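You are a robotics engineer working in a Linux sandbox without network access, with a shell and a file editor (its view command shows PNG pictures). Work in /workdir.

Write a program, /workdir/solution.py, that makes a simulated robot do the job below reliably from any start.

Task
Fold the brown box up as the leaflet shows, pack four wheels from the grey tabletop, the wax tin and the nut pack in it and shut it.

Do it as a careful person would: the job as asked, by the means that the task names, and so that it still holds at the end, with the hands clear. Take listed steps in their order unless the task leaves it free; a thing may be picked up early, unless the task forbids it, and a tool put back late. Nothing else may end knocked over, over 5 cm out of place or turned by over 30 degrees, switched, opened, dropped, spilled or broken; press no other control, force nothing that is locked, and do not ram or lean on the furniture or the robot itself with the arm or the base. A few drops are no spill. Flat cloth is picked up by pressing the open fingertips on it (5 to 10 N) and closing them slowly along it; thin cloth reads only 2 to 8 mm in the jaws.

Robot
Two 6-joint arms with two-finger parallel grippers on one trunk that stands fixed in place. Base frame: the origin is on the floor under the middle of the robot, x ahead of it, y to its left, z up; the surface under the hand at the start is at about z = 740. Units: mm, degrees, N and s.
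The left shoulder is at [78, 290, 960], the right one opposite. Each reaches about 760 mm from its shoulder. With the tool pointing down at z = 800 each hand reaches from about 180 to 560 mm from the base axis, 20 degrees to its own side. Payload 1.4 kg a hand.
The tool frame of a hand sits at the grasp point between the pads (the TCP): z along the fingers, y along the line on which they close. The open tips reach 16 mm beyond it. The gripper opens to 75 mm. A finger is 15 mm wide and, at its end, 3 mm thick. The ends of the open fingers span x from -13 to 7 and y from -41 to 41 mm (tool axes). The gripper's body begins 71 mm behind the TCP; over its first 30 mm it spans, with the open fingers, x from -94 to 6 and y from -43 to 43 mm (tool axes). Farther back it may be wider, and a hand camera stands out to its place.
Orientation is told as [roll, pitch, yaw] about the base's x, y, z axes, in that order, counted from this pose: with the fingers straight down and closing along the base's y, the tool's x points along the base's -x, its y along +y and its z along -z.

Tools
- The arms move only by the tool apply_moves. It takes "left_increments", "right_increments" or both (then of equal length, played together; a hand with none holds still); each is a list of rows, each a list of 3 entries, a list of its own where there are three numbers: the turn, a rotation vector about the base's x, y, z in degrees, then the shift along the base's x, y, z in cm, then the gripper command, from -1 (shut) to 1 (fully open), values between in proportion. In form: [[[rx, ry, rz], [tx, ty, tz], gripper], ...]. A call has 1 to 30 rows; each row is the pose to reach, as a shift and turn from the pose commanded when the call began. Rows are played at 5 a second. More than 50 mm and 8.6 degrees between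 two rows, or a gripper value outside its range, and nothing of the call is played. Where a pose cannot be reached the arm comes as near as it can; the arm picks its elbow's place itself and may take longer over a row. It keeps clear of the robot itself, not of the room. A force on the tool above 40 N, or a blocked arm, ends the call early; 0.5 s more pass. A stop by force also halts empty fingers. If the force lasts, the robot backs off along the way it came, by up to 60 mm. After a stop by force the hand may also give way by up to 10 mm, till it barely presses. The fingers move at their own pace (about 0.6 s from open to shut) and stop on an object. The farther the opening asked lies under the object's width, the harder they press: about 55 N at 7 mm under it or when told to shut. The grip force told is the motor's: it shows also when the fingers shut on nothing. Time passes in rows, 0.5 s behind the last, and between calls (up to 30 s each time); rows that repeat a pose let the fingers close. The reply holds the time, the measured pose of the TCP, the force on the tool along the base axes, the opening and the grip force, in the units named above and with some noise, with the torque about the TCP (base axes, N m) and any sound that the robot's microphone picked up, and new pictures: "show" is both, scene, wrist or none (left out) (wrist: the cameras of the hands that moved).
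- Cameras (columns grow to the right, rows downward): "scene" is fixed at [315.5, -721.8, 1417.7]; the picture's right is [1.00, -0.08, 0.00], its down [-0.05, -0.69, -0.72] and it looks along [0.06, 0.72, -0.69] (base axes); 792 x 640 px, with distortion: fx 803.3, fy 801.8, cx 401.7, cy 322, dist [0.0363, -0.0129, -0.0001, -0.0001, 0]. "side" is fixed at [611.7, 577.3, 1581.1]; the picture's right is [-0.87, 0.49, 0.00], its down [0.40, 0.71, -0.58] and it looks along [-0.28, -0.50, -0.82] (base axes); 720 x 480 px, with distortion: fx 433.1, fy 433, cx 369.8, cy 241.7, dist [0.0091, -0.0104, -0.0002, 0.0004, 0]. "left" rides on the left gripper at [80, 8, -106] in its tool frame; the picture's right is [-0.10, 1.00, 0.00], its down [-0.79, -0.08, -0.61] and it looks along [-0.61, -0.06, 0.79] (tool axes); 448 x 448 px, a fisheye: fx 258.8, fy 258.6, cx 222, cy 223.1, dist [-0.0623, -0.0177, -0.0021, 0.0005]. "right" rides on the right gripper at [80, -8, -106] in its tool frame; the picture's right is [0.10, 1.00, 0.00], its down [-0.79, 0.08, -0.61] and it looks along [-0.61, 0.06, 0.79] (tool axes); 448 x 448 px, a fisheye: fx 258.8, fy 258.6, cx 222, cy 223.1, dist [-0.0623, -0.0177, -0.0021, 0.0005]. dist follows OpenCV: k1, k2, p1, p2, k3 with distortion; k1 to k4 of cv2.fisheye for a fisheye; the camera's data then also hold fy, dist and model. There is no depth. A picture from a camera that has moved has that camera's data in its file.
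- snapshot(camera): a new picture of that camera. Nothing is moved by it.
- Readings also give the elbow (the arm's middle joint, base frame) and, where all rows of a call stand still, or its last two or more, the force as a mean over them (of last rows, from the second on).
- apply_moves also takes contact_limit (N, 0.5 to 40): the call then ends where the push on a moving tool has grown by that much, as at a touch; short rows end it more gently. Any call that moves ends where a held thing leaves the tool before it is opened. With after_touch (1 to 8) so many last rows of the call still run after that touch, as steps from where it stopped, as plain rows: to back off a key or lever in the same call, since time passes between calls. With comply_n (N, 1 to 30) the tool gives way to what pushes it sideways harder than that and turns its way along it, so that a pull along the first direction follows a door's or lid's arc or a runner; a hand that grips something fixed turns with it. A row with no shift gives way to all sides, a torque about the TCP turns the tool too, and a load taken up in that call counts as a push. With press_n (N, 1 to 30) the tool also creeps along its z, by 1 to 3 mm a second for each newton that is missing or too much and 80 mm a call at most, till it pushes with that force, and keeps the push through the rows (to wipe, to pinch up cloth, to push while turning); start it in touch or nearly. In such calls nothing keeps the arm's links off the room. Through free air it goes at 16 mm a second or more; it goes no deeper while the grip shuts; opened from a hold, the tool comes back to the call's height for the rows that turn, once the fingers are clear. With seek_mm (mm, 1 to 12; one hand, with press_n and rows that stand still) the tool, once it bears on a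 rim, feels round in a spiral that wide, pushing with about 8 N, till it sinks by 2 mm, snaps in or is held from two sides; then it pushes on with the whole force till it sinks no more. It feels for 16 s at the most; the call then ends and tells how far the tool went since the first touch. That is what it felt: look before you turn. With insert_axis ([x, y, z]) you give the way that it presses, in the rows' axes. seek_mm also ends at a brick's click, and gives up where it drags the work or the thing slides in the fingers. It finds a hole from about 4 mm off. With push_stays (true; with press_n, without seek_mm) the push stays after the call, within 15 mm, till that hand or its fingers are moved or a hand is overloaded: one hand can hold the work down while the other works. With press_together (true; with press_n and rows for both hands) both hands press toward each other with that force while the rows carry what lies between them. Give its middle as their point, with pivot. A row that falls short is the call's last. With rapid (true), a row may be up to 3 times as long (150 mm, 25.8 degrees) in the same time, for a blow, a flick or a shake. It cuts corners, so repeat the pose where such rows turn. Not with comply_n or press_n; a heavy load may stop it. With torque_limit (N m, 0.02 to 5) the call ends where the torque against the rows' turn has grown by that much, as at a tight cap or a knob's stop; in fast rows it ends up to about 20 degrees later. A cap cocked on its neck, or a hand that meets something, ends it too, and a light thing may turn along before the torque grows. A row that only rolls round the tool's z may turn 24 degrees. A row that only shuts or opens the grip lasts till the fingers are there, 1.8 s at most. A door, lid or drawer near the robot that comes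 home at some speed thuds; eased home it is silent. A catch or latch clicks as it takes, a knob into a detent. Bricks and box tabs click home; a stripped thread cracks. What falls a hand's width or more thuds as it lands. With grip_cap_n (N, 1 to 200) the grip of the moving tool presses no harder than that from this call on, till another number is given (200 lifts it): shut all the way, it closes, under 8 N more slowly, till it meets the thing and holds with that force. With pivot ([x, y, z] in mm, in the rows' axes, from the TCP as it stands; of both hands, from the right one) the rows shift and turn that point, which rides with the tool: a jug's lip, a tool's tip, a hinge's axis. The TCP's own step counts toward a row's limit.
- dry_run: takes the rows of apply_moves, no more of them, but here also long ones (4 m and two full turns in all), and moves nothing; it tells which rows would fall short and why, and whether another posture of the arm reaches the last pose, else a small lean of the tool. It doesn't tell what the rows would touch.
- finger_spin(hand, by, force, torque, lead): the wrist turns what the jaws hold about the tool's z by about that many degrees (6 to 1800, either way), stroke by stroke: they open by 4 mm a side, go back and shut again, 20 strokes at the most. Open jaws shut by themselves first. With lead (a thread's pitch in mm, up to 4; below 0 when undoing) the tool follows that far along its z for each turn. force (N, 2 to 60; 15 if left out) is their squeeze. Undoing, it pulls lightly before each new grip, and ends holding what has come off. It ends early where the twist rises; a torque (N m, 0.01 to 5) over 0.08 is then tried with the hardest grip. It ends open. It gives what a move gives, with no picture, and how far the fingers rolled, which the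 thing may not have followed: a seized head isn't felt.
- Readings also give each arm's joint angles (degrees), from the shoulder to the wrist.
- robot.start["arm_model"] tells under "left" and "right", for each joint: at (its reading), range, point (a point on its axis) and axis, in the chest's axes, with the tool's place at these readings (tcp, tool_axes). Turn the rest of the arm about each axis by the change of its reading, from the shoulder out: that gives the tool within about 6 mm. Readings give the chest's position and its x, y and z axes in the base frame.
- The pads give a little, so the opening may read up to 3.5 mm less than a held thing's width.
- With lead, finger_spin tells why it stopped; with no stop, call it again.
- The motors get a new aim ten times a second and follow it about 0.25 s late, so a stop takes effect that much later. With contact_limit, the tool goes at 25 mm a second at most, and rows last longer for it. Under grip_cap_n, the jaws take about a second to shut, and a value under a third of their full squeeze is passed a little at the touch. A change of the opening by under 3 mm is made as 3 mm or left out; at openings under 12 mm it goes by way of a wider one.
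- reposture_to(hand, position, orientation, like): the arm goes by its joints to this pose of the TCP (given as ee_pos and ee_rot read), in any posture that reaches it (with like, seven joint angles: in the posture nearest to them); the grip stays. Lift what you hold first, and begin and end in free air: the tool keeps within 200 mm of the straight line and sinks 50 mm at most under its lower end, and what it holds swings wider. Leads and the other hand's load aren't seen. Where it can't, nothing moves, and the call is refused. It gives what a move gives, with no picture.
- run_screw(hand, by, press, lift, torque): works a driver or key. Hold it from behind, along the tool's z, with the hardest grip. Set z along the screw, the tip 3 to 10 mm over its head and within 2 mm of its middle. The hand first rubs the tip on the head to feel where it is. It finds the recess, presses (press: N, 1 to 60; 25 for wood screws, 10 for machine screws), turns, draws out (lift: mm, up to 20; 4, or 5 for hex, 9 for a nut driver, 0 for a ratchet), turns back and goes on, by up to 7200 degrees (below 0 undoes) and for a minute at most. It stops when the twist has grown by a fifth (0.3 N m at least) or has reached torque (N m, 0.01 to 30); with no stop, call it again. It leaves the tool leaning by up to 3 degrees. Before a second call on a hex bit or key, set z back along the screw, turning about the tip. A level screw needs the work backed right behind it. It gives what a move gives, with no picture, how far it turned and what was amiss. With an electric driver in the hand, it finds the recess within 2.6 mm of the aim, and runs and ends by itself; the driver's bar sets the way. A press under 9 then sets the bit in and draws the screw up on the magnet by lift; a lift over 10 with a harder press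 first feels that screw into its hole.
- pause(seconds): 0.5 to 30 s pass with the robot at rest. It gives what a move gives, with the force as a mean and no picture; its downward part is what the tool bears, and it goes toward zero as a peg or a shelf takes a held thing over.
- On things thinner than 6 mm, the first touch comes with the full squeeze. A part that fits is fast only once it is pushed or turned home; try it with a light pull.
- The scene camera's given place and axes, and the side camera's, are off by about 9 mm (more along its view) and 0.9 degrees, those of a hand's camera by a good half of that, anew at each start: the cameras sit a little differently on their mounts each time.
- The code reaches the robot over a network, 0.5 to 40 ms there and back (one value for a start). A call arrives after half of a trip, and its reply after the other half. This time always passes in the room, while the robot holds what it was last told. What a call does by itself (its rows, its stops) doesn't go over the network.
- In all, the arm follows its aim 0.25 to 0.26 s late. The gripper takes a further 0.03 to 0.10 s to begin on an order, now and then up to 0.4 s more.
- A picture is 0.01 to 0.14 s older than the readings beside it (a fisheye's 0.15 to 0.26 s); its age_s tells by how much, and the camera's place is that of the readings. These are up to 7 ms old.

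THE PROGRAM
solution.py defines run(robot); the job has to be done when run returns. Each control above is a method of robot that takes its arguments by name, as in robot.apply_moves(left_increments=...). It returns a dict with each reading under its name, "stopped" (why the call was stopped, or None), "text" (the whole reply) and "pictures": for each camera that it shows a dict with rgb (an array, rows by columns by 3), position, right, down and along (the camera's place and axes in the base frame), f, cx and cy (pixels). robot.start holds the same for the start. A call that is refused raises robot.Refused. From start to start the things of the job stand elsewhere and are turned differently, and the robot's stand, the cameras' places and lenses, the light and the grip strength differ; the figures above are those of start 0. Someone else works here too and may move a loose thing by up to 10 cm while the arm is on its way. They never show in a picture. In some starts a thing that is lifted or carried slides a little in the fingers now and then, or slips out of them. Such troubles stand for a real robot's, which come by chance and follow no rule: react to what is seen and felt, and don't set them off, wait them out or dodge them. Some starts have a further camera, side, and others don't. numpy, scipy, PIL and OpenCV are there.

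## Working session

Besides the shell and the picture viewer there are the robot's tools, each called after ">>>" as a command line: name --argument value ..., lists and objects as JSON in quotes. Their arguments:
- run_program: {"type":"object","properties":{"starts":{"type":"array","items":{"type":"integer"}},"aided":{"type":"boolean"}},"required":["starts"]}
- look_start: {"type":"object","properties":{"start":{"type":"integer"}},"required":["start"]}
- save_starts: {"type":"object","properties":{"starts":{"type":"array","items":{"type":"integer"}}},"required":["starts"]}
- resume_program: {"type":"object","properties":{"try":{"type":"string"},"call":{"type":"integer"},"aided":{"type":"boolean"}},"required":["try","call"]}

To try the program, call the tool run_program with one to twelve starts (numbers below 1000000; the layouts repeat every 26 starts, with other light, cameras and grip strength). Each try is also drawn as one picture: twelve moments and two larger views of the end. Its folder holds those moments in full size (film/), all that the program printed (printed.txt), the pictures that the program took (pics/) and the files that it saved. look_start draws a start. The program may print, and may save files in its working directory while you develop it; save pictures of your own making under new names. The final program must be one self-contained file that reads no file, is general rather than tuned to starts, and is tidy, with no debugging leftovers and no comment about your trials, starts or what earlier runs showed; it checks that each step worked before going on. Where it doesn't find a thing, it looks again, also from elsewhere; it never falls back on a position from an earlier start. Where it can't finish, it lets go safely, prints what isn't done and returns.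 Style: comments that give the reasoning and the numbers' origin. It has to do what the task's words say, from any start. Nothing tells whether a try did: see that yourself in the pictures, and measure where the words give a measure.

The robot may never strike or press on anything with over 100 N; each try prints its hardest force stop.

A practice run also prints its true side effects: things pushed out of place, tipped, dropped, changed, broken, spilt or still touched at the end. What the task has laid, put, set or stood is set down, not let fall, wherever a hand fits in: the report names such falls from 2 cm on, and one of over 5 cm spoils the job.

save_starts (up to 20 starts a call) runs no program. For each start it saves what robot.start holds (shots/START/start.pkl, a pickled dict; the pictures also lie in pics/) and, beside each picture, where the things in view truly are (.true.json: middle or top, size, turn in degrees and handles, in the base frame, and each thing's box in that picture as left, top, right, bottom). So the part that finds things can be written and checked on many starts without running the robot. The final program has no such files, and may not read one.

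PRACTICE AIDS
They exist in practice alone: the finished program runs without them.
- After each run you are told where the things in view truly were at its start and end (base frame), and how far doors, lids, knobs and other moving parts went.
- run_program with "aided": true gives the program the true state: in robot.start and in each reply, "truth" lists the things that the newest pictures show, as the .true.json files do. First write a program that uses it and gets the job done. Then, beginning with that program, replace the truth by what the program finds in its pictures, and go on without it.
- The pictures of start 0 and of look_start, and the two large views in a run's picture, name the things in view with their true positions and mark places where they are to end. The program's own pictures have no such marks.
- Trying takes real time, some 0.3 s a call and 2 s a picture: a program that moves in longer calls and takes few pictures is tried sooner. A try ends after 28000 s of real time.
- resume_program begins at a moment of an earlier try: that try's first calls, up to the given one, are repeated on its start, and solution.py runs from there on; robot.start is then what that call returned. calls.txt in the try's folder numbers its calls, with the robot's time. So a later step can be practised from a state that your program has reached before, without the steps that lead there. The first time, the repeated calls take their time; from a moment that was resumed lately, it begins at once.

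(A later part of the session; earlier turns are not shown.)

```bash
cd /workdir && cat src/e_pack.py; cat dev/dbg.py; cat dev/e60.py; cat dev/set058.py; cat dev/sub.py
```

```text
# ---------------------------------------------------------------- moving the wheels, the tin and the pack

HOVER = 70 * Z          # a thing lifted so far clears the walls by 20 mm
GRIP_LEAN = 20          # a finger has one straight and one 45 degree edge; leant so, it is narrow both ways
PARKING_LEANS = (GRIP_LEAN, 32, 42, -8)     # more for a thing far off, less for one by the robot's base
# Beside the room that the box sweeps while it is folded, and within easy reach.
PARKING = {"left": [(x, y) for x in range(290, 451, 20) for y in range(240, 401, 20) if x + y / 4 <= 510],
           "right": [(x, y) for x in range(335, 436, 20) for y in range(-490, -409, 20)]}
# In the box (inside: x -73.5 to 77, y +-110): the wings need 6 mm along the sides, the flap 4 mm along the front
# wall, and a finger 15 mm beside each thing. Name, x, y and the hand's yaw.
PACKING = [("wheel", 38, -58, 0), ("wheel", -28, -58, 0), ("wheel", 38, 58, 0), ("wheel", -28, 58, 0),
           ("wax tin", -25, 0, 90), ("nut pack", 38, 0, 90)]


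def gripping(place, yaw, lean, opening):
    """The fingers' ends 9 mm above the underside of a thing that stands there."""
    rot = leaning(yaw, lean)
    return Aim(place, rot, opening, TIP - 9 * rot[2])


def in_the_way(thing):
    x, y, _ = thing.place
    return y < 225 if KINDS[thing.name].hand == "left" else y > np.interp(x, [400, 480], [-380, -420])


class Packer(Worker):
    def __init__(self, robot):
        super().__init__(robot)
        self.tried_grips = []       # a grip that failed is not chosen again while there is another
        self.carried = {}           # for a hand that carries a thing, the grip with which it took it

    def in_box(self, place):
        rot, origin = self.belief.box()
        return (place - origin) @ rot

    def is_inside(self, thing):
        return (np.abs(self.in_box(thing.place)[:2]) < [HALF_X, HALF_Y]).all()

    def sight(self, views, base=TABLE):
        return [thing for view in views for name in KINDS for thing in find_things(view, name, base)]

    def search(self, hand, enough):
        """Look over that hand's side of the table, from one place after another, till enough is seen."""
        s, things = SIGN[hand], []
        for x, y in ((400, 250 * s - 50), (300, 300 * s - 50), (520, 200 * s - 50), (380, -30), (400, 420 * s)):
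            things += self.sight([self.look_at(hand, A([x, y, TABLE]), 220)])
            if not enough(merged(things)):
                things += self.sight(self.hands.look(self.fixed_cameras))
            if enough(merged(things)):
                return merged(things)
        raise Unfinished(f"not all things for the {hand} hand were found")

    def obstacles(self, things, but):
        rims = [thing.rim() for thing in things if np.linalg.norm(thing.place - but.place) > 25]
        return np.vstack([rim_points(self.belief.frames()), *rims])

    def plan_grip(self, thing, things, leans, lengthwise=False):
        """The tightness, yaw and lean of the roomiest grip on a thing."""
        hand, (length, width, _) = KINDS[thing.name].hand, KINDS[thing.name].size
        natural, obstacles = heading(hand, thing.place), self.obstacles(things, thing)
        yaws = np.arange(0, 360, 10) if length == width else thing.yaw + 90 + np.arange(0, 360, 180 if lengthwise else 90)
        opening = length + 12 if self.is_inside(thing) else 75

        def cost(yaw, lean):
            grip = gripping(thing.place, yaw, lean, opening)
            tight = max(self.tightness(hand, grip, obstacles, 10), self.tightness(hand, grip.but(HOVER)))
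            failed = sum(np.linalg.norm(old.place - grip.place) < 15 and np.linalg.norm(old.rot - grip.rot) < 0.4 for old in self.tried_grips)
            return tight + 8 * failed + (1 - cos(yaw - natural)) + abs(lean - GRIP_LEAN) / 10

        return min((cost(yaw, lean), yaw, lean, opening) for yaw in yaws for lean in leans)

    def pick(self, thing, things, leans, lengthwise=False):
        """Hover over a thing, look again and take it. Returns the hand's lean, and its yaw less the thing's."""
        hand, size = KINDS[thing.name].hand, KINDS[thing.name].size
        for _ in range(3):
            _, yaw, lean, opening = self.plan_grip(thing, things, leans, lengthwise)
            seen = self.sight([self.look_from(hand, gripping(thing.place, yaw, lean, opening).but(HOVER), height=100)], thing.place[2])
            near = [other for other in seen if other.name == thing.name and np.linalg.norm(other.place - thing.place) < 40]
            if not near:
                raise Unfinished(f"the {thing.name} is no longer where it was seen")
            expected, thing, things = thing, merged(near)[0], merged(seen + things)
            swing = 0 if size[0] == size[1] else (thing.yaw - expected.yaw + 90) % 180 - 90
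            if np.linalg.norm(thing.place - expected.place) < 15 and abs(swing) < 15 and thing.doubt < 5:
                break
        grip = gripping(thing.place, yaw + swing, lean, opening)
        self.tried_grips.append(grip)
        self.go(hand, grip.but(35 * Z), speed=100)
        self.go(hand, grip, speed=30, rest=1)
        if self.miss(hand)[2] < -5:
            raise Unfinished(f"a finger landed on something beside the {thing.name}")
        self.go(hand, grip.but(opening=0), grip_cap_n=25, rest=5)
        if not size[1] - 7 < self.opening(hand) < size[0] + 3:
            raise Unfinished(f"the {thing.name} is not between the jaws")
        self.carried[hand] = grip.but(opening=0)
        self.go(hand, grip.but(HOVER, opening=0), speed=100)
        if self.opening(hand) < size[1] - 7:
            raise Unfinished(f"the {thing.name} slipped out of the jaws")
        self.tried_grips.pop()
        return lean, yaw + swing - thing.yaw

    def set_down(self, hand, aim):
        """Lower what the hand holds till it stands, and leave it."""
        self.go(hand, aim.but(HOVER), aim.but(35 * Z), speed=100)
        self.go(hand, aim.but(-2 * Z), speed=30, rest=1)
        free = aim.but(place=self.hands.place(hand, aim.point), opening=self.opening(hand) + 10)
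        self.go(hand, free, rest=2)
        del self.carried[hand]
        self.go(hand, free.but(HOVER), speed=100)

    def let_go(self):
        """What a hand still carries goes back where it came from."""
        for hand, grip in list(self.carried.items()):
            try:
                if self.opening(hand) > 15:
                    self.travel(hand, grip.but(HOVER), height=100)
                    self.set_down(hand, grip)
            except Unfinished as trouble:
                print(f"while the {hand} hand put its load back, {trouble}")
        self.carried = {}
        super().let_go()

    def park(self, thing, things):
        """Move a thing to the nearest free place at the side. The pack is left lengthwise between the jaws of an unturned hand."""
        hand, (length, width, _) = KINDS[thing.name].hand, KINDS[thing.name].size
        others = A([other.place for other in things if other is not thing] + [np.zeros(3)])
        places = np.insert(A(PARKING[hand], float), 2, TABLE, axis=1)
        place = places[np.argmin(np.linalg.norm(places - thing.place, axis=1) + 20 * np.maximum(90 - cdist(places, others).min(1), 0))]
        lean, twist = self.pick(thing, things, PARKING_LEANS)
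        best = heading(hand, place) + (0 if length == width or abs(sin(twist)) > 0.7 else 90)
        aims = [gripping(place, best + more, lean, 75) for more in sorted(range(-120, 121, 15), key=abs)]
        aim = min(aims, key=lambda aim: self.tightness(hand, aim, self.obstacles(things, thing), 10)).but(opening=0)
        self.travel(hand, aim.but(HOVER), height=100)
        self.set_down(hand, aim)

    def clear_table(self):
        """Put the things aside that lie where the box is folded, or so far off that the hand must lean to reach them."""
        for hand in SIGN:
            names = [name for name, kind in KINDS.items() if kind.hand == hand]
            for _ in range(12):
                things = self.search(hand, lambda seen: sum(thing.name in names for thing in seen) == sum(KINDS[name].count for name in names))
                awkward = [thing for thing in things if thing.name in names and (in_the_way(thing) or self.plan_grip(thing, [], [GRIP_LEAN], True)[0] > 10)]
                if not awkward:
                    break
                try:
                    self.park(min(awkward, key=lambda thing: self.plan_grip(thing, things, PARKING_LEANS)[0]), things)
                except Unfinished as trouble:
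                    self.recover(trouble)
            else:
                raise Unfinished("the table could not be cleared for folding")
            self.go_home(hand)

    def recover(self, trouble):
        print("trying again, since", trouble)
        self.let_go()

    def contents(self):
        """What lies in the box. Only the hands' cameras look steeply enough over its walls."""
        views = [view for view in self.observe(SIGN) if view.name in SIGN]
        return merged([thing for thing in self.sight(views, TABLE + CARD) if self.is_inside(thing) and thing.doubt < 8])

    def fills(self, thing, place):
        """Whether it lies at that place, and at least 3 mm clear of where the lid's flap and wings come down."""
        rim = self.in_box(thing.rim())
        return (thing.name == place[0] and np.linalg.norm(self.in_box(thing.place)[:2] - place[1:3]) < 14
                and rim[:, 0].min() > -67 and np.abs(rim[:, 1]).max() < 101)

    def put_in(self, thing, things, place):
        hand, (name, x, y, yaw) = KINDS[thing.name].hand, place
        self.pick(thing, things, [GRIP_LEAN], True)
        aim = gripping(self.at((x, y, CARD), DOWN, 0).place, self.belief.x[YAW] + yaw, GRIP_LEAN, 0)
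        view = self.look_from(hand, aim.but(HOVER), height=100)
        self.belief.box_may_have_moved(2, 0.5)
        self.belief.track([view])
        # The thing may have slid in the fingers: aim with its middle as the camera sees it now.
        expected = self.hands.place(hand, aim.point)
        slid = [held.place - expected for held in find_things(view, name, expected[2]) if held.doubt < 4 and np.linalg.norm(held.place - expected) < 20]
        self.set_down(hand, aim.but(place=self.at((x, y, CARD), DOWN, 0).place, point=aim.point + sum(slid[:1], np.zeros(3)) @ aim.rot))

    def pack_next(self, inside, free):
        """First put right what lies astray in the box, else fetch the thing for the first free place."""
        astray = [thing for thing in inside if not any(self.fills(thing, place) for place in PACKING)]
        for thing in astray:
            places = [place for place in free if place[0] == thing.name]
            if places:
                return self.put_in(thing, inside, min(places, key=lambda place: np.linalg.norm(self.in_box(thing.place)[:2] - place[1:3])))
        name = free[0][0]

        def loose(things):
            return [thing for thing in things if thing.name == name and not self.is_inside(thing)]

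        things = self.search(KINDS[name].hand, loose)
        cost, thing = min(((self.plan_grip(thing, things, [GRIP_LEAN], True)[0], thing) for thing in loose(things)), key=lambda pair: pair[0])
        return self.park(thing, things) if cost > 40 else self.put_in(thing, things, free[0])

    def pack(self):
        """One thing after another, till a look into the box shows all six in their places."""
        for _ in range(16):
            inside = self.contents()
            free = [place for place in PACKING if not any(self.fills(thing, place) for thing in inside)]
            if not free:
                return
            try:
                self.pack_next(inside, free)
                for hand in SIGN:
                    self.go_home(hand)
            except Unfinished as trouble:
                self.recover(trouble)
        raise Unfinished("still to be packed: " + ", ".join(place[0] for place in free))

# ======== dev helpers
import pickle, time, sys, traceback
np.set_printoptions(precision=1, suppress=True, linewidth=200)
SHORT={'right side':'sR','left side':'sL','right front ear':'feR','left front ear':'feL','right back ear':'beR','left back ear':'beL','front wall':'F','wall top':'T','inner wall':'I','back wall':'B','lid':'L','right lid wing':'wR','left lid wing':'wL','lid flap':'fl'}
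def finger_edges(opening):
    behind = np.arange(0, 66, 1.5); thick = np.interp(behind, [0, 25, 65], [3, 6.5, 23])
    return np.vstack([np.c_[x + 0 * behind, s * (opening / 2 + y * thick), TIP[2] - behind] for x in (6.7, -13 - behind) for y in (0, 1) for s in (1, -1)])
def truth(reply):
    out={}
    for t in reply.get('truth',[]):
        if t['name']=='brown box': out['box']=(*t['centre'],(t['yaw']+270)%360-180,t['tilt'])
        elif 'now' in t: out[t['name'][10:]]=t['now']
    T={t['name'][10:]:t for t in reply.get('truth',[])}
    if 'box' in out and not out['box'][4] and 'back wall' not in out:
        Q=turn(out['box'][3]*Z); o=A(out['box'][:3]); loc=lambda p:(A(p)-o)@Q-[81.5,0,.5]
        if 'lid' in T: p=loc(T['lid']['pivot']); out['back wall']=np.degrees(np.arctan2(p[2],p[0]))
    return out
def tstr(reply):
    return ' '.join('%s=%s'%(SHORT.get(k,k), ('%.0f'%v) if k!='box' else ','.join('%.0f'%a for a in v)) for k,v in truth(reply).items() if k=='box' or abs(v)>=1.5 and not(k in QUIET and abs(v-90)<8))
def odd(r):
    return [l[:200] for l in r['text'].split('\n') if l.strip() and not l.startswith(('time','stops so far','left_','right_','left joints','right joints','chest','truth')) and 'png' not in l and 'icture' not in l]
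_print=print
def print(*a,loud=False,**k):
    line=' '.join(map(str,a))
    if FAKE or loud or line.startswith(('SAVED','FAILED','ALL DONE','trying','while')): _print(line[:230])
    if not FAKE: open('trace.txt','a').write(line+'\n')
fmt=lambda v:','.join('%.0f'%x for x in v)
SHARE=[0]; _fit=Belief.fit
def _spyfit(s,v): SHARE[0]=_fit(s,v); return SHARE[0]
Belief.fit=_spyfit
FAULT=None; FAKE=False; QUIET=(); STATE=None; STATES={}; TRACE={}; STOP=None
SKIP=('go','roll','pinch','travel','draw_back','braced','follow','both','touch','withdraw','go_home','look_from','<lambda>','<listcomp>')
class Spy:
    "passes calls on; keeps the newest truth and counts the calls"
    def __init__(s,robot): s.r=robot; s.start=robot.start; s.Refused=robot.Refused; s.t={}; s.things=[]; s.when=None
    def __getattr__(s,name):
        def call(**kw):
            r=getattr(s.r,name)(**kw)
            if r.get('pictures') and r.get('truth'):
                s.t.update(truth(r)); s.things=[t for t in r['truth'] if t['name'] in KINDS]
            return r
        return call
class Dev(Job):
    trace=0
    def __init__(s,robot,state=None):
        robot=robot if FAKE else Spy(robot)
        Job.__init__(s,robot); s.r=robot; s.b=s.belief; s.h=s.hands; s.n=0
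        if state:
            s.b.__dict__.update(state['b']); s.__dict__.update(state.get('j',{})); s.h.stopped=set(state.get('stopped',())); s.h.clicks=state.get('clicks',0)
            for h in SIGN:
                a=s.h.arms[h]; a.command,a.joints,a.lead,d=state[h]; a.aim=Aim(**d)
    def state(s):
        return {'b':s.b.__dict__,'stopped':s.h.stopped,'clicks':s.h.clicks,'j':{k:v for k,v in s.__dict__.items() if k not in('r','b','h','belief','hands','trace','n','tried_grips','carried')},**{h:(a.command,a.joints,a.lead,a.aim.__dict__) for h,a in s.h.arms.items()}}
    def save(s,name):
        if FAKE: return
        s.h.reply=s.r.pause(seconds=0.5); pickle.dump(s.state(),open(name+'.pkl','wb')); open('saved.txt','a').write('SAVED %s t %s\n'%(name,s.h.reply['time']))
    def rep(s,h,tag=''):
        Q,o=s.b.box(); a=s.h.aim(h); r=s.h.reply
        print(tag,h[0],fmt((a.place-o)@Q),'d',fmt((s.h.place(h,a.point)-a.place)@Q),'F',fmt(A(r[h+'_ft_force'])@Q),'w%.0f'%r[h+'_opening'],tstr(r) if r['pictures'] else '', *odd(r))
    def log(s):
        s.n+=1; pickle.dump((s.b.__dict__,s.h.reply),open('log%02d.pkl'%s.n,'wb'))
    def both(s,paths,**kw):
        f=sys._getframe(1)
        while f.f_code.co_name in SKIP: f=f.f_back
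        trace=TRACE.get(f.f_code.co_name,s.trace)
        if trace>1 and kw.get('show','none')=='none': kw['show']='scene' if trace==2 else 'both'
        if FAULT and not FAKE and not s.__dict__.get('faulted') and FAULT(s,f,paths): s.faulted=1; raise Unfinished('PROVOKED')
        err=None
        try: Job.both(s,paths,**kw)
        except Unfinished as e: err=e
        if FAKE:
            s.r.report(s,paths,f)
            if err: raise err
            return
        if trace>1: s.log()
        if trace or err or odd(s.h.reply):
            for h in list(paths)[:1 if trace else 2]: s.rep(h,'  %d %s:%d'%(s.n,f.f_code.co_name[:10],f.f_lineno))
        if err: raise err
    def go_home(s,hand):
        stopped=hand in s.h.stopped
        if stopped and not FAKE:
            s.h.stopped.remove(hand); Job.go_home(s,hand); s.h.stopped.add(hand); m=s.miss(hand)
            if np.linalg.norm(m)>3: print('  resync',hand,m)
        Job.go_home(s,hand)
    def observe(s,*a,**k):
        x=s.b.x.copy(); before=s.b.angles()
        if not FAKE: s.r.t={}; s.h.reply={**s.h.reply,'pictures':{}}
        track=s.b.track
        def spy(views,*aa,**kk):
            if not FAKE:
                s.n+=1; pickle.dump((dict(x=s.b.x,cov=s.b.cov),[{k:v for k,v in w.__dict__.items() if k in('name','picture','joints','opening','mount')} for w in views],s.b.table_colours,s.r.t),open('obs%02d.pkl'%s.n,'wb'))
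                return track(views,*aa,**kk)
            return 1
        s.b.track=spy
        err=None
        try: views=Job.observe(s,*a,**k)
        except Unfinished as e: err=e
        finally: del s.b.track
        if FAKE: return views
        t=s.r.t; an=s.b.angles()
        print(' ',s.n,'OBS',fmt(x[POSE]),'->',fmt(s.b.x[POSE]),'err',s.b.x[POSE]-A(t['box'])[[0,1,3]] if 'box' in t else None,'%.0f%%'%(100*SHARE[0]),
              ' '.join('%s=%.0f/%s'%(SHORT[k],an[k],'%.0f'%t[k] if k in t else '?') for k in an if (k in t and abs(t[k]-an[k])>4) or abs(before[k]-an[k])>4 or k in (a[1] if len(a)>1 else ())))
        if err: raise err
        return views
    def contents(s):
        c=Job.contents(s); print('  inside',[(t.name[:3],fmt(s.in_box(t.place)[:2]),int(t.doubt)) for t in c]); return c
    def pick(s,thing,things,*a):
        if not FAKE: print('  pick',thing.name,fmt(thing.place[:2]),fmt(s.plan_grip(thing,things,*a)))
        return Job.pick(s,thing,things,*a)
    def set_down(s,hand,aim):
        Job.set_down(s,hand,aim); short=0
        if not FAKE: s.h.reply=s.r.apply_moves(**{hand+'_increments':[[[0,0,0],[0,0,0],s.h.aim(hand).opening/37.5-1]]},show='wrist')
        if not FAKE and s.r.things:
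            t=min(s.r.things,key=lambda t:np.linalg.norm(A(t['centre'][:2])-aim.place[:2]))
            print('  set',t['name'],fmt(aim.place[:2]),'err',fmt(A(t['centre'][:2])-aim.place[:2]),'z',t['centre'][2],'tilt',t['tilt'],'short %.1f'%short,'slid',fmt(aim.point-gripping(Z,0,20,0).point))
        return short
def run(robot):
    STATE=pickle.loads(STATES[min(STATES,key=lambda t:abs(t-robot.start['time']))]) if STATES and robot.start['time']>0 else None
    d=Dev(robot,STATE); first=STATE['j']['stage'] if STATE else 0; t0=time.time()
    for i,(name,step) in enumerate(d.plan()):
        if i<first: continue
        if STOP is not None and i>=STOP: break
        d.stage=i
        if i>first: d.save('s%d'%i)
        print('== %d %s (real %.0f)'%(i,name,time.time()-t0))
        try: step()
        except Unfinished as e:
            print('FAILED',name,e); d.let_go(); return
        except Exception:
            print(traceback.format_exc()[-220:],loud=True); print(traceback.format_exc()); print('FAILED',name); return
        if i==0 and not FAKE: print('  box',d.b.x[POSE],'true',d.r.t.get('box'),'errors',d.b.joint_error('left'),d.b.joint_error('right'))
    d.stage=i+(STOP is None); d.save('s%d'%d.stage); print('ALL DONE',d.h.reply['time'])
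Dev.trace=0
def run(robot):
    STATE=pickle.loads(STATES[min(STATES,key=lambda t:abs(t-robot.start['time']))])
    d=Dev(robot,STATE); out=[]
    def T():
        d.go('left',d.h.aim('left'),show='both',yielding=True); t=truth(d.h.reply); return '%.1f/%.1f'%(t.get('wall top',-1),t.get('inner wall',-1))
    d.hold_front(False,25,lean=24); print('held',T(),loud=True)
    top=d.at((-HALF_X+CARD,-90,WALL+CARD),tool_axes(0,(0,-10)),0,TIP-3*X,-30*Z)
    d.touch('right',top); print('right',T(),loud=True)
    held=d.h.aim('left'); d.draw_back('left',55,30); print('open',T(),loud=True)
    t=held.but(d.way([2,0,0])); t=t.but(place=t.place+(TABLE+WALL+CARD-t.place[2])/-t.rot[2,2]*-t.rot[:,2],point=TIP+6.7*X)
    t=t.but(place=t.place+6.7*t.rot[:,0]*[1,1,0])
    d.go('left',t.but(14*Z)); d.go('left',t.but(-3*Z),speed=20); d.go('left',t.but(push=-28*Z),rest=15,yielding=True)
    print('both',T(),fmt(d.miss('left')@d.b.box()[0]),d.h.reply['left_ft_force'],d.h.reply['right_ft_force'],loud=True)
    d.withdraw('left',40); d.withdraw('right',30); s=''
    for k in range(9):
        grip=d.at((-HALF_X+CARD,25,16 if k<7 else 33),tool_axes(-90,(0,0)),40)
        if d.is_home('left'): d.travel('left',grip.but(70*Z),grip.but(40*Z),height=125); s+=T()
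        d.go('left',grip)
        d.go('left',grip.but(opening=0),rest=6,yielding=True,grip_cap_n=30)
        d.relax('left'); d.draw_back('left',45,35); s+=' '+T()
    print(s,loud=True)
Dev.trace=1; TRACE={"roll_front_wall":2,"raise_sprung_wall":2}
def FAULT(s,f,paths):
    k=int(round(abs(s.r.start['left_ee_pos'][0])*10))%6
    if f.f_code.co_name!='roll_front_wall' or 'left' not in paths: return False
    a=paths['left'][0]
    return (k==0 and a.opening==24) or (k==1 and a.place[2]<TABLE+70)
def sub(path, pairs):
    path='/workdir/'+path; s=open(path).read()
    for a,b in pairs:
        if isinstance(a,tuple):
            i=s.index(a[0]); j=s.index(a[1],i) if a[1] else len(s); s=s[:i]+b+s[j:]
        else:
            assert s.count(a)==1,(path,a,s.count(a)); s=s.replace(a,b)
    open(path,'w').write(s)
```

```bash
cd /workdir && cat src/b_see.py
```

```text
# ---------------------------------------------------------------- pictures

FINGERTIP = A([6.7, 1.4, 15.7])     # a finger's corner on the camera's side, in tool axes; y from its pad
CARD_WARMTH = 0.46                  # log(red / blue) of the card, more than the grey table's in every light


def project(picture, points):
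    """Pixels of points given in the camera's axes."""
    k, (x, y, z) = picture["dist"], np.moveaxis(points, -1, 0)
    if picture["model"] == "fisheye":
        r = np.hypot(x, y) + 1e-9
        angle = np.arctan2(r, z)
        t = np.minimum(angle ** 2, 2.0)
        scale = angle * (1 + t * (k[0] + t * (k[1] + t * (k[2] + t * k[3])))) / r
    else:
        z = np.maximum(z, 1)
        t = np.minimum((x ** 2 + y ** 2) / z ** 2, 2.0)
        scale = (1 + t * (k[0] + t * (k[1] + t * k[4]))) / z
    return np.stack([picture["f"] * x * scale + picture["cx"], picture["fy"] * y * scale + picture["cy"]], -1)


def given_pose(picture):
    u, _, v = np.linalg.svd(A([picture["right"], picture["down"], picture["along"]], float).T)
    return A(picture["position"], float), u @ v


def sample(image, pixels):
    return map_coordinates(image, [pixels[..., 1], pixels[..., 0]], order=1, mode="nearest")


def hand_spheres(opening):
    """The hand as balls (x, y, z, radius in tool axes): fingers, body, camera boom, wrist."""
    balls = []
    for s in (1, -1):
        for z, back, thick in ((11, -9, 3.5), (2, -13, 4), (-8, -24, 5), (-20, -36, 7.5), (-34, -54, 10), (-52, -72, 13)):
            for x in np.linspace(7 - thick, back, 2 + int(-back / thick / 1.5)):
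                balls.append([x, s * (opening / 2 + thick - 2), z, thick + 1])
    balls += [[x, y, -80, 20] for x in (-12, -44, -76) for y in (-32, 0, 32)]
    balls += [[-44, 0, z, 38] for z in (-110, -140, -170)]
    balls += [[x, 0, -118, 10] for x in (5, 25, 45, 65)] + [[88, 0, -114, 20]]
    return A(balls, float)


def arm_spheres(hand, q, opening):
    """The hand, the wrist motors and the two long links as balls in the base frame."""
    tcp, rot, points, axes = forward(hand, q)
    balls = hand_spheres(opening)
    balls[:, :3] = balls[:, :3] @ rot.T + tcp
    links = [[*(points[5] + axes[4] * SIGN[hand] * reach), 38] for reach in (30, 60)]
    for a, b, radius in ((1, 2, 50), (2, 3, 50), (3, 5, 45)):
        links += [[*p, radius] for p in np.linspace(points[a], points[b], 3 if a == 3 else 8)]
    return np.vstack([balls, links])


def behind_balls(eye, points, balls, margin):
    """Which points the balls hide from the eye."""
    rays, offsets = unit(points - eye), balls[:, :3] - eye
    along = rays @ offsets.T
    near = rows_dot(offsets, offsets) - along ** 2 < (balls[:, 3] + margin) ** 2
    return (near & (along > 0) & (along < np.linalg.norm(points - eye, axis=1)[:, None])).any(1)


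class View:
    """One picture, with the readings taken beside it and its colours balanced on the grey table."""

    def __init__(self, name, reply):
        self.name, self.picture = name, reply["pictures"][name]
        self.joints = {hand: read_joints(reply, hand) for hand in SIGN}
        self.opening = {hand: reply[hand + "_opening"] for hand in SIGN}
        self.eye, self.axes = given_pose(self.picture)
        self.rgb = cv2.GaussianBlur(self.picture["rgb"].astype(np.float32), (0, 0), 0.7)
        if name in SIGN:
            tcp, rot = read_pose(reply, name)
            exact = inverse(name, tcp, rot)         # finer than the joint readings' tenth of a degree
            if exact is not None and np.abs(exact - self.joints[name]).max() < 1:
                self.joints[name] = exact
            self.mount = (self.eye - tcp) @ rot, rot.T @ self.axes

    def pixels(self, points):
        return project(self.picture, (points - self.eye) @ self.axes)

    def inside(self, points):
        """Which points fall well inside the picture (a fisheye's image circle ends at about 235 px)."""
        pixels, (height, width) = self.pixels(points), self.rgb.shape[:2]
        ok = (pixels > 4).all(-1) & (pixels < [width - 5, height - 5]).all(-1) & ((points - self.eye) @ self.axes[:, 2] > 5)
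        if self.name in SIGN:
            ok &= np.linalg.norm(pixels - [self.picture["cx"], self.picture["cy"]], axis=-1) < 228
        return ok

    def colours(self, points):
        pixels = self.pixels(points)
        return np.stack([sample(self.rgb[..., i], pixels) for i in range(3)], -1)

    def table_colour(self):
        """The commonest nearly grey colour in front of the robot, or None if the table hardly shows."""
        grid = np.stack(np.meshgrid(np.arange(200, 640, 8), np.arange(-440, 300, 8), [TABLE]), -1).reshape(-1, 3)
        colours = self.colours(grid[self.inside(grid)]) + 1
        warmth, green = np.log(colours[:, 0] / colours[:, 2]), np.log(colours[:, 1] / colours[:, 2])
        grey = (warmth > -0.25) & (warmth < 0.33) & (np.abs(green - warmth / 2) < 0.12) & (colours.mean(1) > 75)
        return np.median(colours[grey], 0) if grey.sum() > 150 else None

    def balance(self, table):
        self.rgb = self.rgb / table.astype(np.float32)      # the lit table is now (1, 1, 1)
        self.light = self.rgb.mean(2)
        self.warmth = np.log((self.rgb[..., 0] + 0.03) / (self.rgb[..., 2] + 0.03))
        self.brown = self.rgb[..., 0] - self.rgb[..., 2]
        self.log_rgb = np.log(self.rgb + 0.05)


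def table_grid(step):
    """Places on the table, as far as things may lie on it."""
    return np.stack(np.meshgrid(np.arange(150, 820, step), np.arange(-580, 560, step), [TABLE], indexing="ij"), -1)[:, :, 0]


MAP_STEP = 4.0
TABLE_MAP = table_grid(MAP_STEP)


def silhouette(angles, rot, origin, eye):
    """The part of the table's map that the box covers as seen from the eye."""
    image = np.zeros(TABLE_MAP.shape[:2], np.float32)
    for name, (axes, shift) in panel_frames(angles, rot, origin).items():
        rays = np.insert(PANELS[name].corners, 2, CARD / 2, axis=1) @ axes.T + shift - eye
        ground = eye + rays * (eye[2] - TABLE) / np.maximum(-rays[:, 2:], 20)
        cv2.fillConvexPoly(image, np.round((ground - TABLE_MAP[0, 0])[:, 1::-1] / MAP_STEP * 16).astype(np.int32), 1.0, shift=4)
    return image


# ---------------------------------------------------------------- what is believed about the box and the robot

def state_layout():
    """Where each unknown sits in the state, and its standard deviation at the start."""
    spreads = {"box": [200, 200, 1.0, 0.1, 0.1, 40], "creases": [0.2] * len(CREASES),
               "scene": [6, 6, 9, 0.7, 0.7, 0.7], "side": [6, 6, 9, 0.7, 0.7, 0.7]}
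    for hand in SIGN:
        spreads[hand + " offset"] = [0.8, 1.0, 1.0, 2.5, 2.5, 3.5]          # constant errors of the joint readings
        spreads[hand + " flex"] = [0.12, 0.18, 0.18, 0.3, 0.3, 0.3]         # their share that changes with posture
        spreads[hand] = [3.5, 3.5, 3.5, 0.5, 0.5, 0.5]                      # the camera on its mount
    ends = np.cumsum([len(spread) for spread in spreads.values()])
    slices = {name: slice(end - len(spread), end) for (name, spread), end in zip(spreads.items(), ends)}
    return slices, np.concatenate(list(spreads.values()))


AT, FIRST_SPREAD = state_layout()
YAW = AT["box"].stop - 1
POSE = [0, 1, YAW]                  # where the box's x, y and yaw sit in the state
# Creases in a row can't be measured one by one, but they come to rest in few shapes: card that was folded
# to 90 degrees springs back to a little over 50 unless something holds it.
FRONT_CREASES, LID_CREASES = ("front wall", "wall top", "inner wall"), ("back wall", "lid", "lid flap")
RESTING_SHAPES = {FRONT_CREASES: [(0, 0, 0), (52, 5, 5), (52, 35, 15), (52, 50, 55), (90, 80, 100)],
                  LID_CREASES: [(35, 0, 70), (52, 25, 70), (56, 52, 72), (84, 80, 80), (88, 92, 88)]}


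class Belief:
    """A Kalman filter over the box's pose, its crease angles, and the errors of arms and cameras.

    The hands are up to 6 degrees from where they are read, which is far too much for 3 mm card.
    Fitting the blank's outline in the hands' pictures measures those errors along with the box.
    """

    def __init__(self):
        self.x = np.zeros(len(FIRST_SPREAD))
        self.cov = np.diag(FIRST_SPREAD ** 2)
        self.table_colours, self.last_joints = {}, {}

    # ----- reading the state

    def box(self):
        x, y, z, roll, pitch, yaw = self.x[AT["box"]]
        return turn([roll, pitch, 0]) @ turn(yaw * Z), A([x, y, TABLE + z])

    def angles(self):
        return dict(zip(CREASES, self.x[AT["creases"]]))

    def frames(self):
        return panel_frames(self.angles(), *self.box())

    def joint_error(self, hand):
        return self.x[AT[hand + " offset"]] + self.x[AT[hand + " flex"]]

    def place_camera(self, view):
        """Set the view's eye and axes to where its camera is believed to be."""
        error = self.x[AT[view.name]]
        if view.name in SIGN:
            tcp, rot, _, _ = forward(view.name, view.joints[view.name] + self.joint_error(view.name))
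            eye, axes = tcp + rot @ view.mount[0], rot @ view.mount[1]
        else:
            eye, axes = given_pose(view.picture)
        view.eye, view.axes = eye + axes @ error[:3], axes @ turn(error[3:])

    def view(self, name, reply):
        view = View(name, reply)
        self.place_camera(view)
        table = view.table_colour()
        if table is not None:
            self.table_colours[name] = table
        view.balance(self.table_colours.get(name, np.full(3, 120.0)))
        return view

    def hidden(self, view, points):
        """Which points the arms hide."""
        hidden = np.zeros(len(points), bool)
        for hand in SIGN:
            balls = arm_spheres(hand, view.joints[hand] + self.joint_error(hand), view.opening[hand])
            if hand == view.name:
                hidden |= behind_balls(view.eye, points, balls[np.linalg.norm(balls[:, :3] - view.eye, axis=1) > 75], 3)
            else:
                hidden |= behind_balls(view.eye, points, balls, 10)
        return hidden

    # ----- changing the state

    def assume(self, index, value, spread):
        """Forget what was known about one unknown."""
        self.x[index] = value
        self.cov[index, :] = self.cov[:, index] = 0
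        self.cov[index, index] = spread ** 2

    def assume_crease(self, name, angle, spread):
        self.assume(AT["creases"].start + CREASES.index(name), angle, spread)

    def assume_box(self, x, y, yaw, distance, angle):
        for index, value, spread in zip(POSE, (x, y, yaw), (distance, distance, angle)):
            self.assume(index, value, spread)

    def box_may_have_moved(self, distance, angle):
        self.cov[POSE, POSE] += A([distance, distance, angle]) ** 2

    def arm_has_moved(self, hand, joints):
        """The flex is forgotten over about 40 degrees of joint travel."""
        kept = np.exp(-np.linalg.norm(joints - self.last_joints.get(hand, joints)) / 40) * 0.97
        self.last_joints[hand] = joints
        part = AT[hand + " flex"]
        self.x[part] *= kept
        self.cov[part, :] *= kept
        self.cov[:, part] *= kept
        self.cov[part, part] += np.diag(FIRST_SPREAD[part] ** 2 * (1 - kept ** 2))

    def correct(self, slopes, misses, spread):
        """The plain Kalman step for measurements that miss their prediction by so much, unless that is over 5 sigma."""
        weight = np.linalg.inv(slopes @ self.cov @ slopes.T + spread ** 2 * np.eye(len(misses)))
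        if misses @ weight @ misses < 25:
            gain = self.cov @ slopes.T @ weight
            self.x += gain @ misses
            self.cov -= gain @ slopes @ self.cov

    # ----- measuring

    def camera_slopes(self, view, points, directions, with_arm=True):
        """How far each point's pixel moves along its direction with each error of the camera and its arm.

        Also returns how far it moves with the point itself."""
        pixels = view.pixels(points)
        pull = np.stack([rows_dot(view.pixels(points + 0.1 * axis) - pixels, directions) / 0.1 for axis in np.eye(3)], 1)
        slopes = np.zeros((len(points), len(self.x)))
        slopes[:, AT[view.name]] = -np.c_[pull @ view.axes, np.radians(np.cross(points - view.eye, pull) @ view.axes)]
        if view.name in SIGN and with_arm:
            _, _, pivots, axes = forward(view.name, view.joints[view.name] + self.joint_error(view.name))
            swing = -np.radians(rows_dot(np.cross(points[:, None] - pivots, pull[:, None]), axes))
            slopes[:, AT[view.name + " offset"]] = slopes[:, AT[view.name + " flex"]] = swing
        return slopes, pull

    def measure_fingertips(self, view):
        """Find the two dark fingertips against a bright ground: they fix the camera on its mount."""
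        hand, step = view.name, 0.25
        tcp, rot, _, _ = forward(hand, view.joints[hand] + self.joint_error(hand))
        across, along = np.meshgrid(np.arange(-12, 12, step), np.arange(14, -18, -step))
        tips, found = [], []
        for s in (1, -1):
            tip = (FINGERTIP + Y * view.opening[hand] / 2) * [1, s, 1]
            patch = (tip + across[..., None] * Y + along[..., None] * Z) @ rot.T + tcp
            light = sample(view.light, view.pixels(patch))
            ground, finger = np.median(light[:40]), np.percentile(light[-20:], 15)
            _, labels, boxes, _ = cv2.connectedComponentsWithStats((light < (ground + finger) / 2).astype(np.uint8))
            dark = labels == 1 + np.argmax(np.bincount(labels[-1], minlength=len(boxes) + 1)[1:])
            widths = dark.sum(1) * step
            top = np.argmax(widths >= 1.5)
            # A fingertip is about 5 mm wide 4 mm behind its end; anything else has dark ground behind it.
            if ground < 1.8 * finger or not 4 < top < len(widths) - 20 or not 2.5 < widths[top + 16] < 8:
                return False
            tips.append(rot @ tip + tcp)
            found.append(view.pixels(patch[top:top + 6][dark[top:top + 6]].mean(0) + 0.7 * rot[:, 2]))
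        points = np.repeat(tips, 2, 0)
        slopes, _ = self.camera_slopes(view, points, np.tile(np.eye(2), (2, 1)), with_arm=False)
        self.correct(slopes, (A(found) - view.pixels(A(tips))).ravel(), 0.7)
        self.place_camera(view)
        return True

    def outline(self, view, frames, cuts=False):
        """Visible samples of the box's outline against the table, or else of all cut edges that stand free of
        what is behind them: panel numbers, points, and in the picture their tangents (px per mm) and normals."""
        panel = OUTLINE[:, 0].astype(int)
        rots, shifts = (A([frames[name][i] for name in NAMES])[panel] for i in (0, 1))
        upper = rows_dot(view.eye - shifts, rots[:, :, 2]) > CARD / 2       # the cut edge is dark: take the face's rim
        points = rows_dot(rots, np.c_[OUTLINE[:, 1:3], upper * CARD][:, None]) + shifts
        normals = rows_dot(rots[:, :, :2], OUTLINE[:, None, 3:5])
        tangents = np.cross(rots[:, :, 2], normals)
        outward = unit(np.cross(tangents, points - view.eye))
        facing = rows_dot(outward, normals)
        outward *= np.sign(facing)[:, None]
        behind, depth = first_hit(frames, view.eye, points + 4.5 * outward)
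        if cuts:
            keep = IS_CUT & (depth > 6) & (first_hit(frames, view.eye, points)[1] > -4)
        else:
            keep = (np.abs(facing) > 0.15) & (behind < 0) & (first_hit(frames, view.eye, points - 1.5 * outward)[0] == panel)
        keep &= view.inside(points)
        keep[keep] = ~self.hidden(view, points[keep])
        panel, points, tangents, outward = panel[keep], points[keep], tangents[keep], outward[keep]
        pixels = view.pixels(points)
        along, away = view.pixels(points + tangents) - pixels, view.pixels(points + outward) - pixels
        return panel, points, along, unit(away - unit(along) * rows_dot(away, unit(along))[:, None])

    def box_slopes(self, view, frames, panel, points, directions):
        slopes, pull = self.camera_slopes(view, points, directions)
        slopes[:, AT["box"]] = np.c_[pull, np.radians(np.cross(points - frames["floor"][1], pull))]
        pivots = A([frames[name][0] @ PANELS[name].pivot + frames[name][1] for name in CREASES])
        axes = A([frames[name][0] @ PANELS[name].axis for name in CREASES])
        swing = np.radians(rows_dot(np.cross(points[:, None] - pivots, pull[:, None]), axes))
        slopes[:, AT["creases"]] = swing * MOVED_BY[panel]
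        return slopes

    @staticmethod
    def find_edges(view, pixels, normals, reach):
        """Along each normal, the place within reach where brown card gives way to grey table."""
        steps = np.arange(-reach.max() - 4, reach.max() + 4.1, 0.5)
        track = pixels[:, None] + normals[:, None] * steps[:, None]
        brown, warmth, light = (sample(image, track) for image in (view.brown, view.warmth, view.light))
        drop = brown[:, 6:-10] - brown[:, 10:-6]
        beyond_is_table = (warmth[:, 16:] < CARD_WARMTH / 2) & (light[:, 16:] > 0.45)
        plausible = beyond_is_table & (warmth[:, 2:-14] > CARD_WARMTH / 2) & (np.abs(steps[8:-8]) <= reach[:, None])
        best = np.argmax(drop * plausible * (1 - 0.4 * np.abs(steps[8:-8]) / reach[:, None]), 1).clip(1, drop.shape[1] - 2)
        each = np.arange(len(pixels))
        before, peak, after = (drop[each, best + k] for k in (-1, 0, 1))
        between = np.clip((after - before) / (2 * np.maximum(2 * peak - before - after, 1e-6)), -1, 1)
        return steps[8:-8][best] + 0.5 * between, plausible[each, best] & (peak > 0.05)

    def fit(self, views):
        """Fit the outline to these views, coarse to fine. Returns the share of it that was found in the best one."""
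        prior, prior_weight, cov = self.x.copy(), np.linalg.inv(self.cov), self.cov
        for blur in (12, 8, 5, 3, 2, 1.2, 1, 1):
            frames, weight, pull, shares = self.frames(), prior_weight.copy(), prior_weight @ (prior - self.x), [0]
            for view in views:
                self.place_camera(view)
                panel, points, _, normals = self.outline(view, frames)
                if len(points) < 25:
                    continue
                slopes = self.box_slopes(view, frames, panel, points, normals)
                spread = np.sqrt(rows_dot(slopes @ cov, slopes))
                misses, found = self.find_edges(view, view.pixels(points), normals, np.clip(3 * spread + blur, 2.5, 36))
                # Neighbouring samples err alike, so each counts as if it were good to 1.5 px only.
                trust = found / (1.5 * blur) ** 2 / (1 + misses ** 2 / (blur ** 2 + spread ** 2))
                weight += slopes.T @ (slopes * trust[:, None])
                pull += slopes.T @ (misses * trust)
                shares.append(np.mean(found & (np.abs(misses) < 1.5)))
            cov = np.linalg.inv(weight)
            self.x = self.x + cov @ pull
        self.cov = (cov + cov.T) / 2
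        for view in views:
            self.place_camera(view)
        return max(shares)

    # ----- searching, for changes too large for the fit

    def card_map(self, view):
        """For each place on the map: 1 where the view shows card that way, -1 bare table, 0 something else."""
        points = TABLE_MAP.reshape(-1, 3)
        visible = view.inside(points)
        visible[visible] = ~self.hidden(view, points[visible])
        pixels = view.pixels(points)
        card = np.clip((sample(view.warmth, pixels) - 0.32) / 0.1, -1, 1)      # the card's shadow reaches 0.25, card 0.4 and more
        light = sample(view.light, pixels)
        visible &= light > np.where(card > 0, 0.25, 0.5)        # card in shade is dark, but so are the arms and tyres
        return (card * visible).reshape(TABLE_MAP.shape[:2]).astype(np.float32)

    def seek(self, views, maps, distance, angle):
        """Slide and turn the box over the maps, and put it where it covers most card and least table."""
        middle, yaw, rim = self.box()[1], self.x[YAW], int(distance / MAP_STEP)
        turns = np.arange(-angle, angle + 1, 3)
        cover = A([sum(cv2.matchTemplate(np.pad(card, rim), silhouette(self.angles(), turn((yaw + more) * Z), middle, view.eye), cv2.TM_CCORR)
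                       for view, card in zip(views, maps)) for more in turns])
        k, i, j = np.unravel_index(cover.argmax(), cover.shape)
        nearby = cover[np.abs(turns) <= 3, rim - 2:rim + 3, rim - 2:rim + 3]
        if cover.max() > nearby.max() + 30 * len(views):        # 30 map cells: one long edge off by 2 mm
            self.assume_box(middle[0] + (i - rim) * MAP_STEP, middle[1] + (j - rim) * MAP_STEP, yaw + turns[k], 22, 4)

    def support(self, view, card, angles):
        """How well a view bears out these crease angles: up to 1 for each sample of a cut edge that shows as a step
        in colour (15 % tells one from grain and flutes), as much less for each that doesn't, and a tenth for each map cell."""
        _, points, along, normals = self.outline(view, panel_frames(angles, *self.box()), cuts=True)
        patches = (view.pixels(points)[:, None, None] + normals[:, None, None] * np.arange(-2.5, 2.6)[:, None, None]
                   + along[:, None, None] * A([[-2.5], [0], [2.5]]))
        colours = np.stack([sample(view.log_rgb[..., i], patches) for i in range(3)], -1).mean(2)
        step = np.linalg.norm(colours[:, 2:] - colours[:, :-2], axis=-1).max(1, initial=1e-6)
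        edges = np.clip(np.log2(step / 0.15), -1, 1) * np.minimum(np.linalg.norm(along, axis=1), 1)
        return edges.sum() + 0.1 * (card * silhouette(angles, *self.box(), view.eye)).sum()

    def scan(self, views, maps, name):
        """The angle of a crease that suits the views best. Chance edges are worth some 10, so another angle
        must be better than the one believed by that much, and by twice that if it is far from it."""
        angles, candidates = self.angles(), np.arange(-3, 100, 3.0)
        support = A([sum(self.support(view, card, {**angles, name: angle}) for view, card in zip(views, maps)) for angle in candidates])
        return candidates[np.argmax(support - np.interp(np.abs(candidates - angles[name]), [0, 12, 60], [0, 10, 20]))]

    def found_as(self, shape, views, maps, distance, angle):
        """The belief that results if the box is sought in that shape: how well it is borne out, the share of
        its outline that was met, and itself."""
        trial = copy.deepcopy(self)
        for name, value, spread in shape:
            trial.assume_crease(name, value, spread)
        trial.seek(views, maps, distance, angle)
        share = trial.fit(views)
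        return sum(trial.support(view, card, trial.angles()) for view, card in zip(views, maps)), share, trial

    def track(self, views, creases=(), distance=130, angle=30):
        """Find the box, and the angles of these creases, in new views. Nothing is changed unless it is found:
        a right fit meets over 70 % of the outline in the best view, a wrong one under 60 %."""
        search = views, [self.card_map(view) for view in views], distance, angle
        if creases in RESTING_SHAPES:
            shapes = [[(name, value, 8) for name, value in zip(creases, shape)] for shape in RESTING_SHAPES[creases]]
            _, share, trial = max((self.found_as(shape, *search) for shape in shapes), key=lambda found: found[0])
        else:
            _, share, trial = self.found_as([], *search)
            for name in creases:
                trial.assume_crease(name, trial.scan(*search[:2], name), 2)
            if creases:
                _, share, trial = self.found_as([(name, trial.angles()[name], 2) for name in creases], *search)
        if share > 0.65:
            self.x, self.cov = trial.x, trial.cov
        return share > 0.65


# ---------------------------------------------------------------- the things to be packed

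class Kind(NamedTuple):
    hand: str           # the arm on whose side these things lie
    count: int
    size: tuple         # length, width, height
    mark: tuple         # length, width and depth of its coloured part, which is at the top
    least: tuple        # that colour: at least these logarithms of red / green, green / blue,
    most: tuple         # and at most these


KINDS = {"wheel": Kind("left", 4, (57, 57, 27), (51, 51, 0), (0.5, -9), (9, -0.15)),
         "wax tin": Kind("right", 1, (45, 45, 26), (45, 45, 4), (-0.1, 0.65), (0.6, 9)),
         "nut pack": Kind("right", 1, (52, 36, 22), (52, 36, 22), (-9, 0.15), (-0.3, 9))}


class Thing(NamedTuple):
    name: str
    place: np.ndarray   # the middle of its underside
    yaw: float          # of its length
    doubt: float        # how far off the place may be

    def rim(self):
        """Points round its upper edge."""
        length, width, height = KINDS[self.name].size
        ring = A([[cos(a), sin(a), 0] for a in range(0, 360, 15)])
        if length != width:
            ring /= np.abs(ring).max(1, keepdims=True)
        return self.place + height * Z + ring * [length / 2, width / 2, 0] @ turn(self.yaw * Z).T


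def find_things(view, name, base=TABLE):
    """The things of this kind that stand at that height. The coloured part is mapped onto the planes of its
    top and of its bottom; what both maps share is its ground plan, free of the sides that the camera sees."""
    kind, step = KINDS[name], 1.5
    red, green, blue = np.moveaxis(np.log(view.rgb + 0.04), -1, 0)
    hue = np.stack([red - green, green - blue], -1)
    mask = np.minimum(hue - kind.least, kind.most - hue).min(-1) - (view.rgb.max(2) < 0.15)
    grid, plan = table_grid(step), True
    for depth in {0, kind.mark[2]}:
        points = grid + (base - TABLE + kind.size[2] - depth) * Z
        plan = plan & view.inside(points) & (sample(mask, view.pixels(points)) > 0)
    things = []
    for contour in cv2.findContours(plan.astype(np.uint8), cv2.RETR_EXTERNAL, cv2.CHAIN_APPROX_NONE)[0]:
        corners = cv2.boxPoints(cv2.minAreaRect(contour))[:, ::-1] * step + grid[0, 0, :2]
        length, width = sorted((corners[1] - corners[0], corners[2] - corners[1]), key=np.linalg.norm, reverse=True)
        misfit = np.abs(np.linalg.norm([length, width], axis=1) + step - kind.mark[:2]).max()
        if np.linalg.norm(width) > 10 and misfit < 35:
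            place = A([*corners.mean(0), base])
            doubt = misfit / 2 + np.linalg.norm(place - view.eye) / 150
            things.append(Thing(name, place, np.degrees(np.arctan2(length[1], length[0])), doubt))
    return things


def merged(things):
    """Of several sightings of one thing the surest is kept."""
    kept = []
    for thing in sorted(things, key=lambda thing: thing.doubt):
        same = [other for other in kept if other.name == thing.name]
        if len(same) < KINDS[thing.name].count and all(np.linalg.norm(other.place - thing.place) > 42 for other in same):
            kept.append(thing)
    return kept
```

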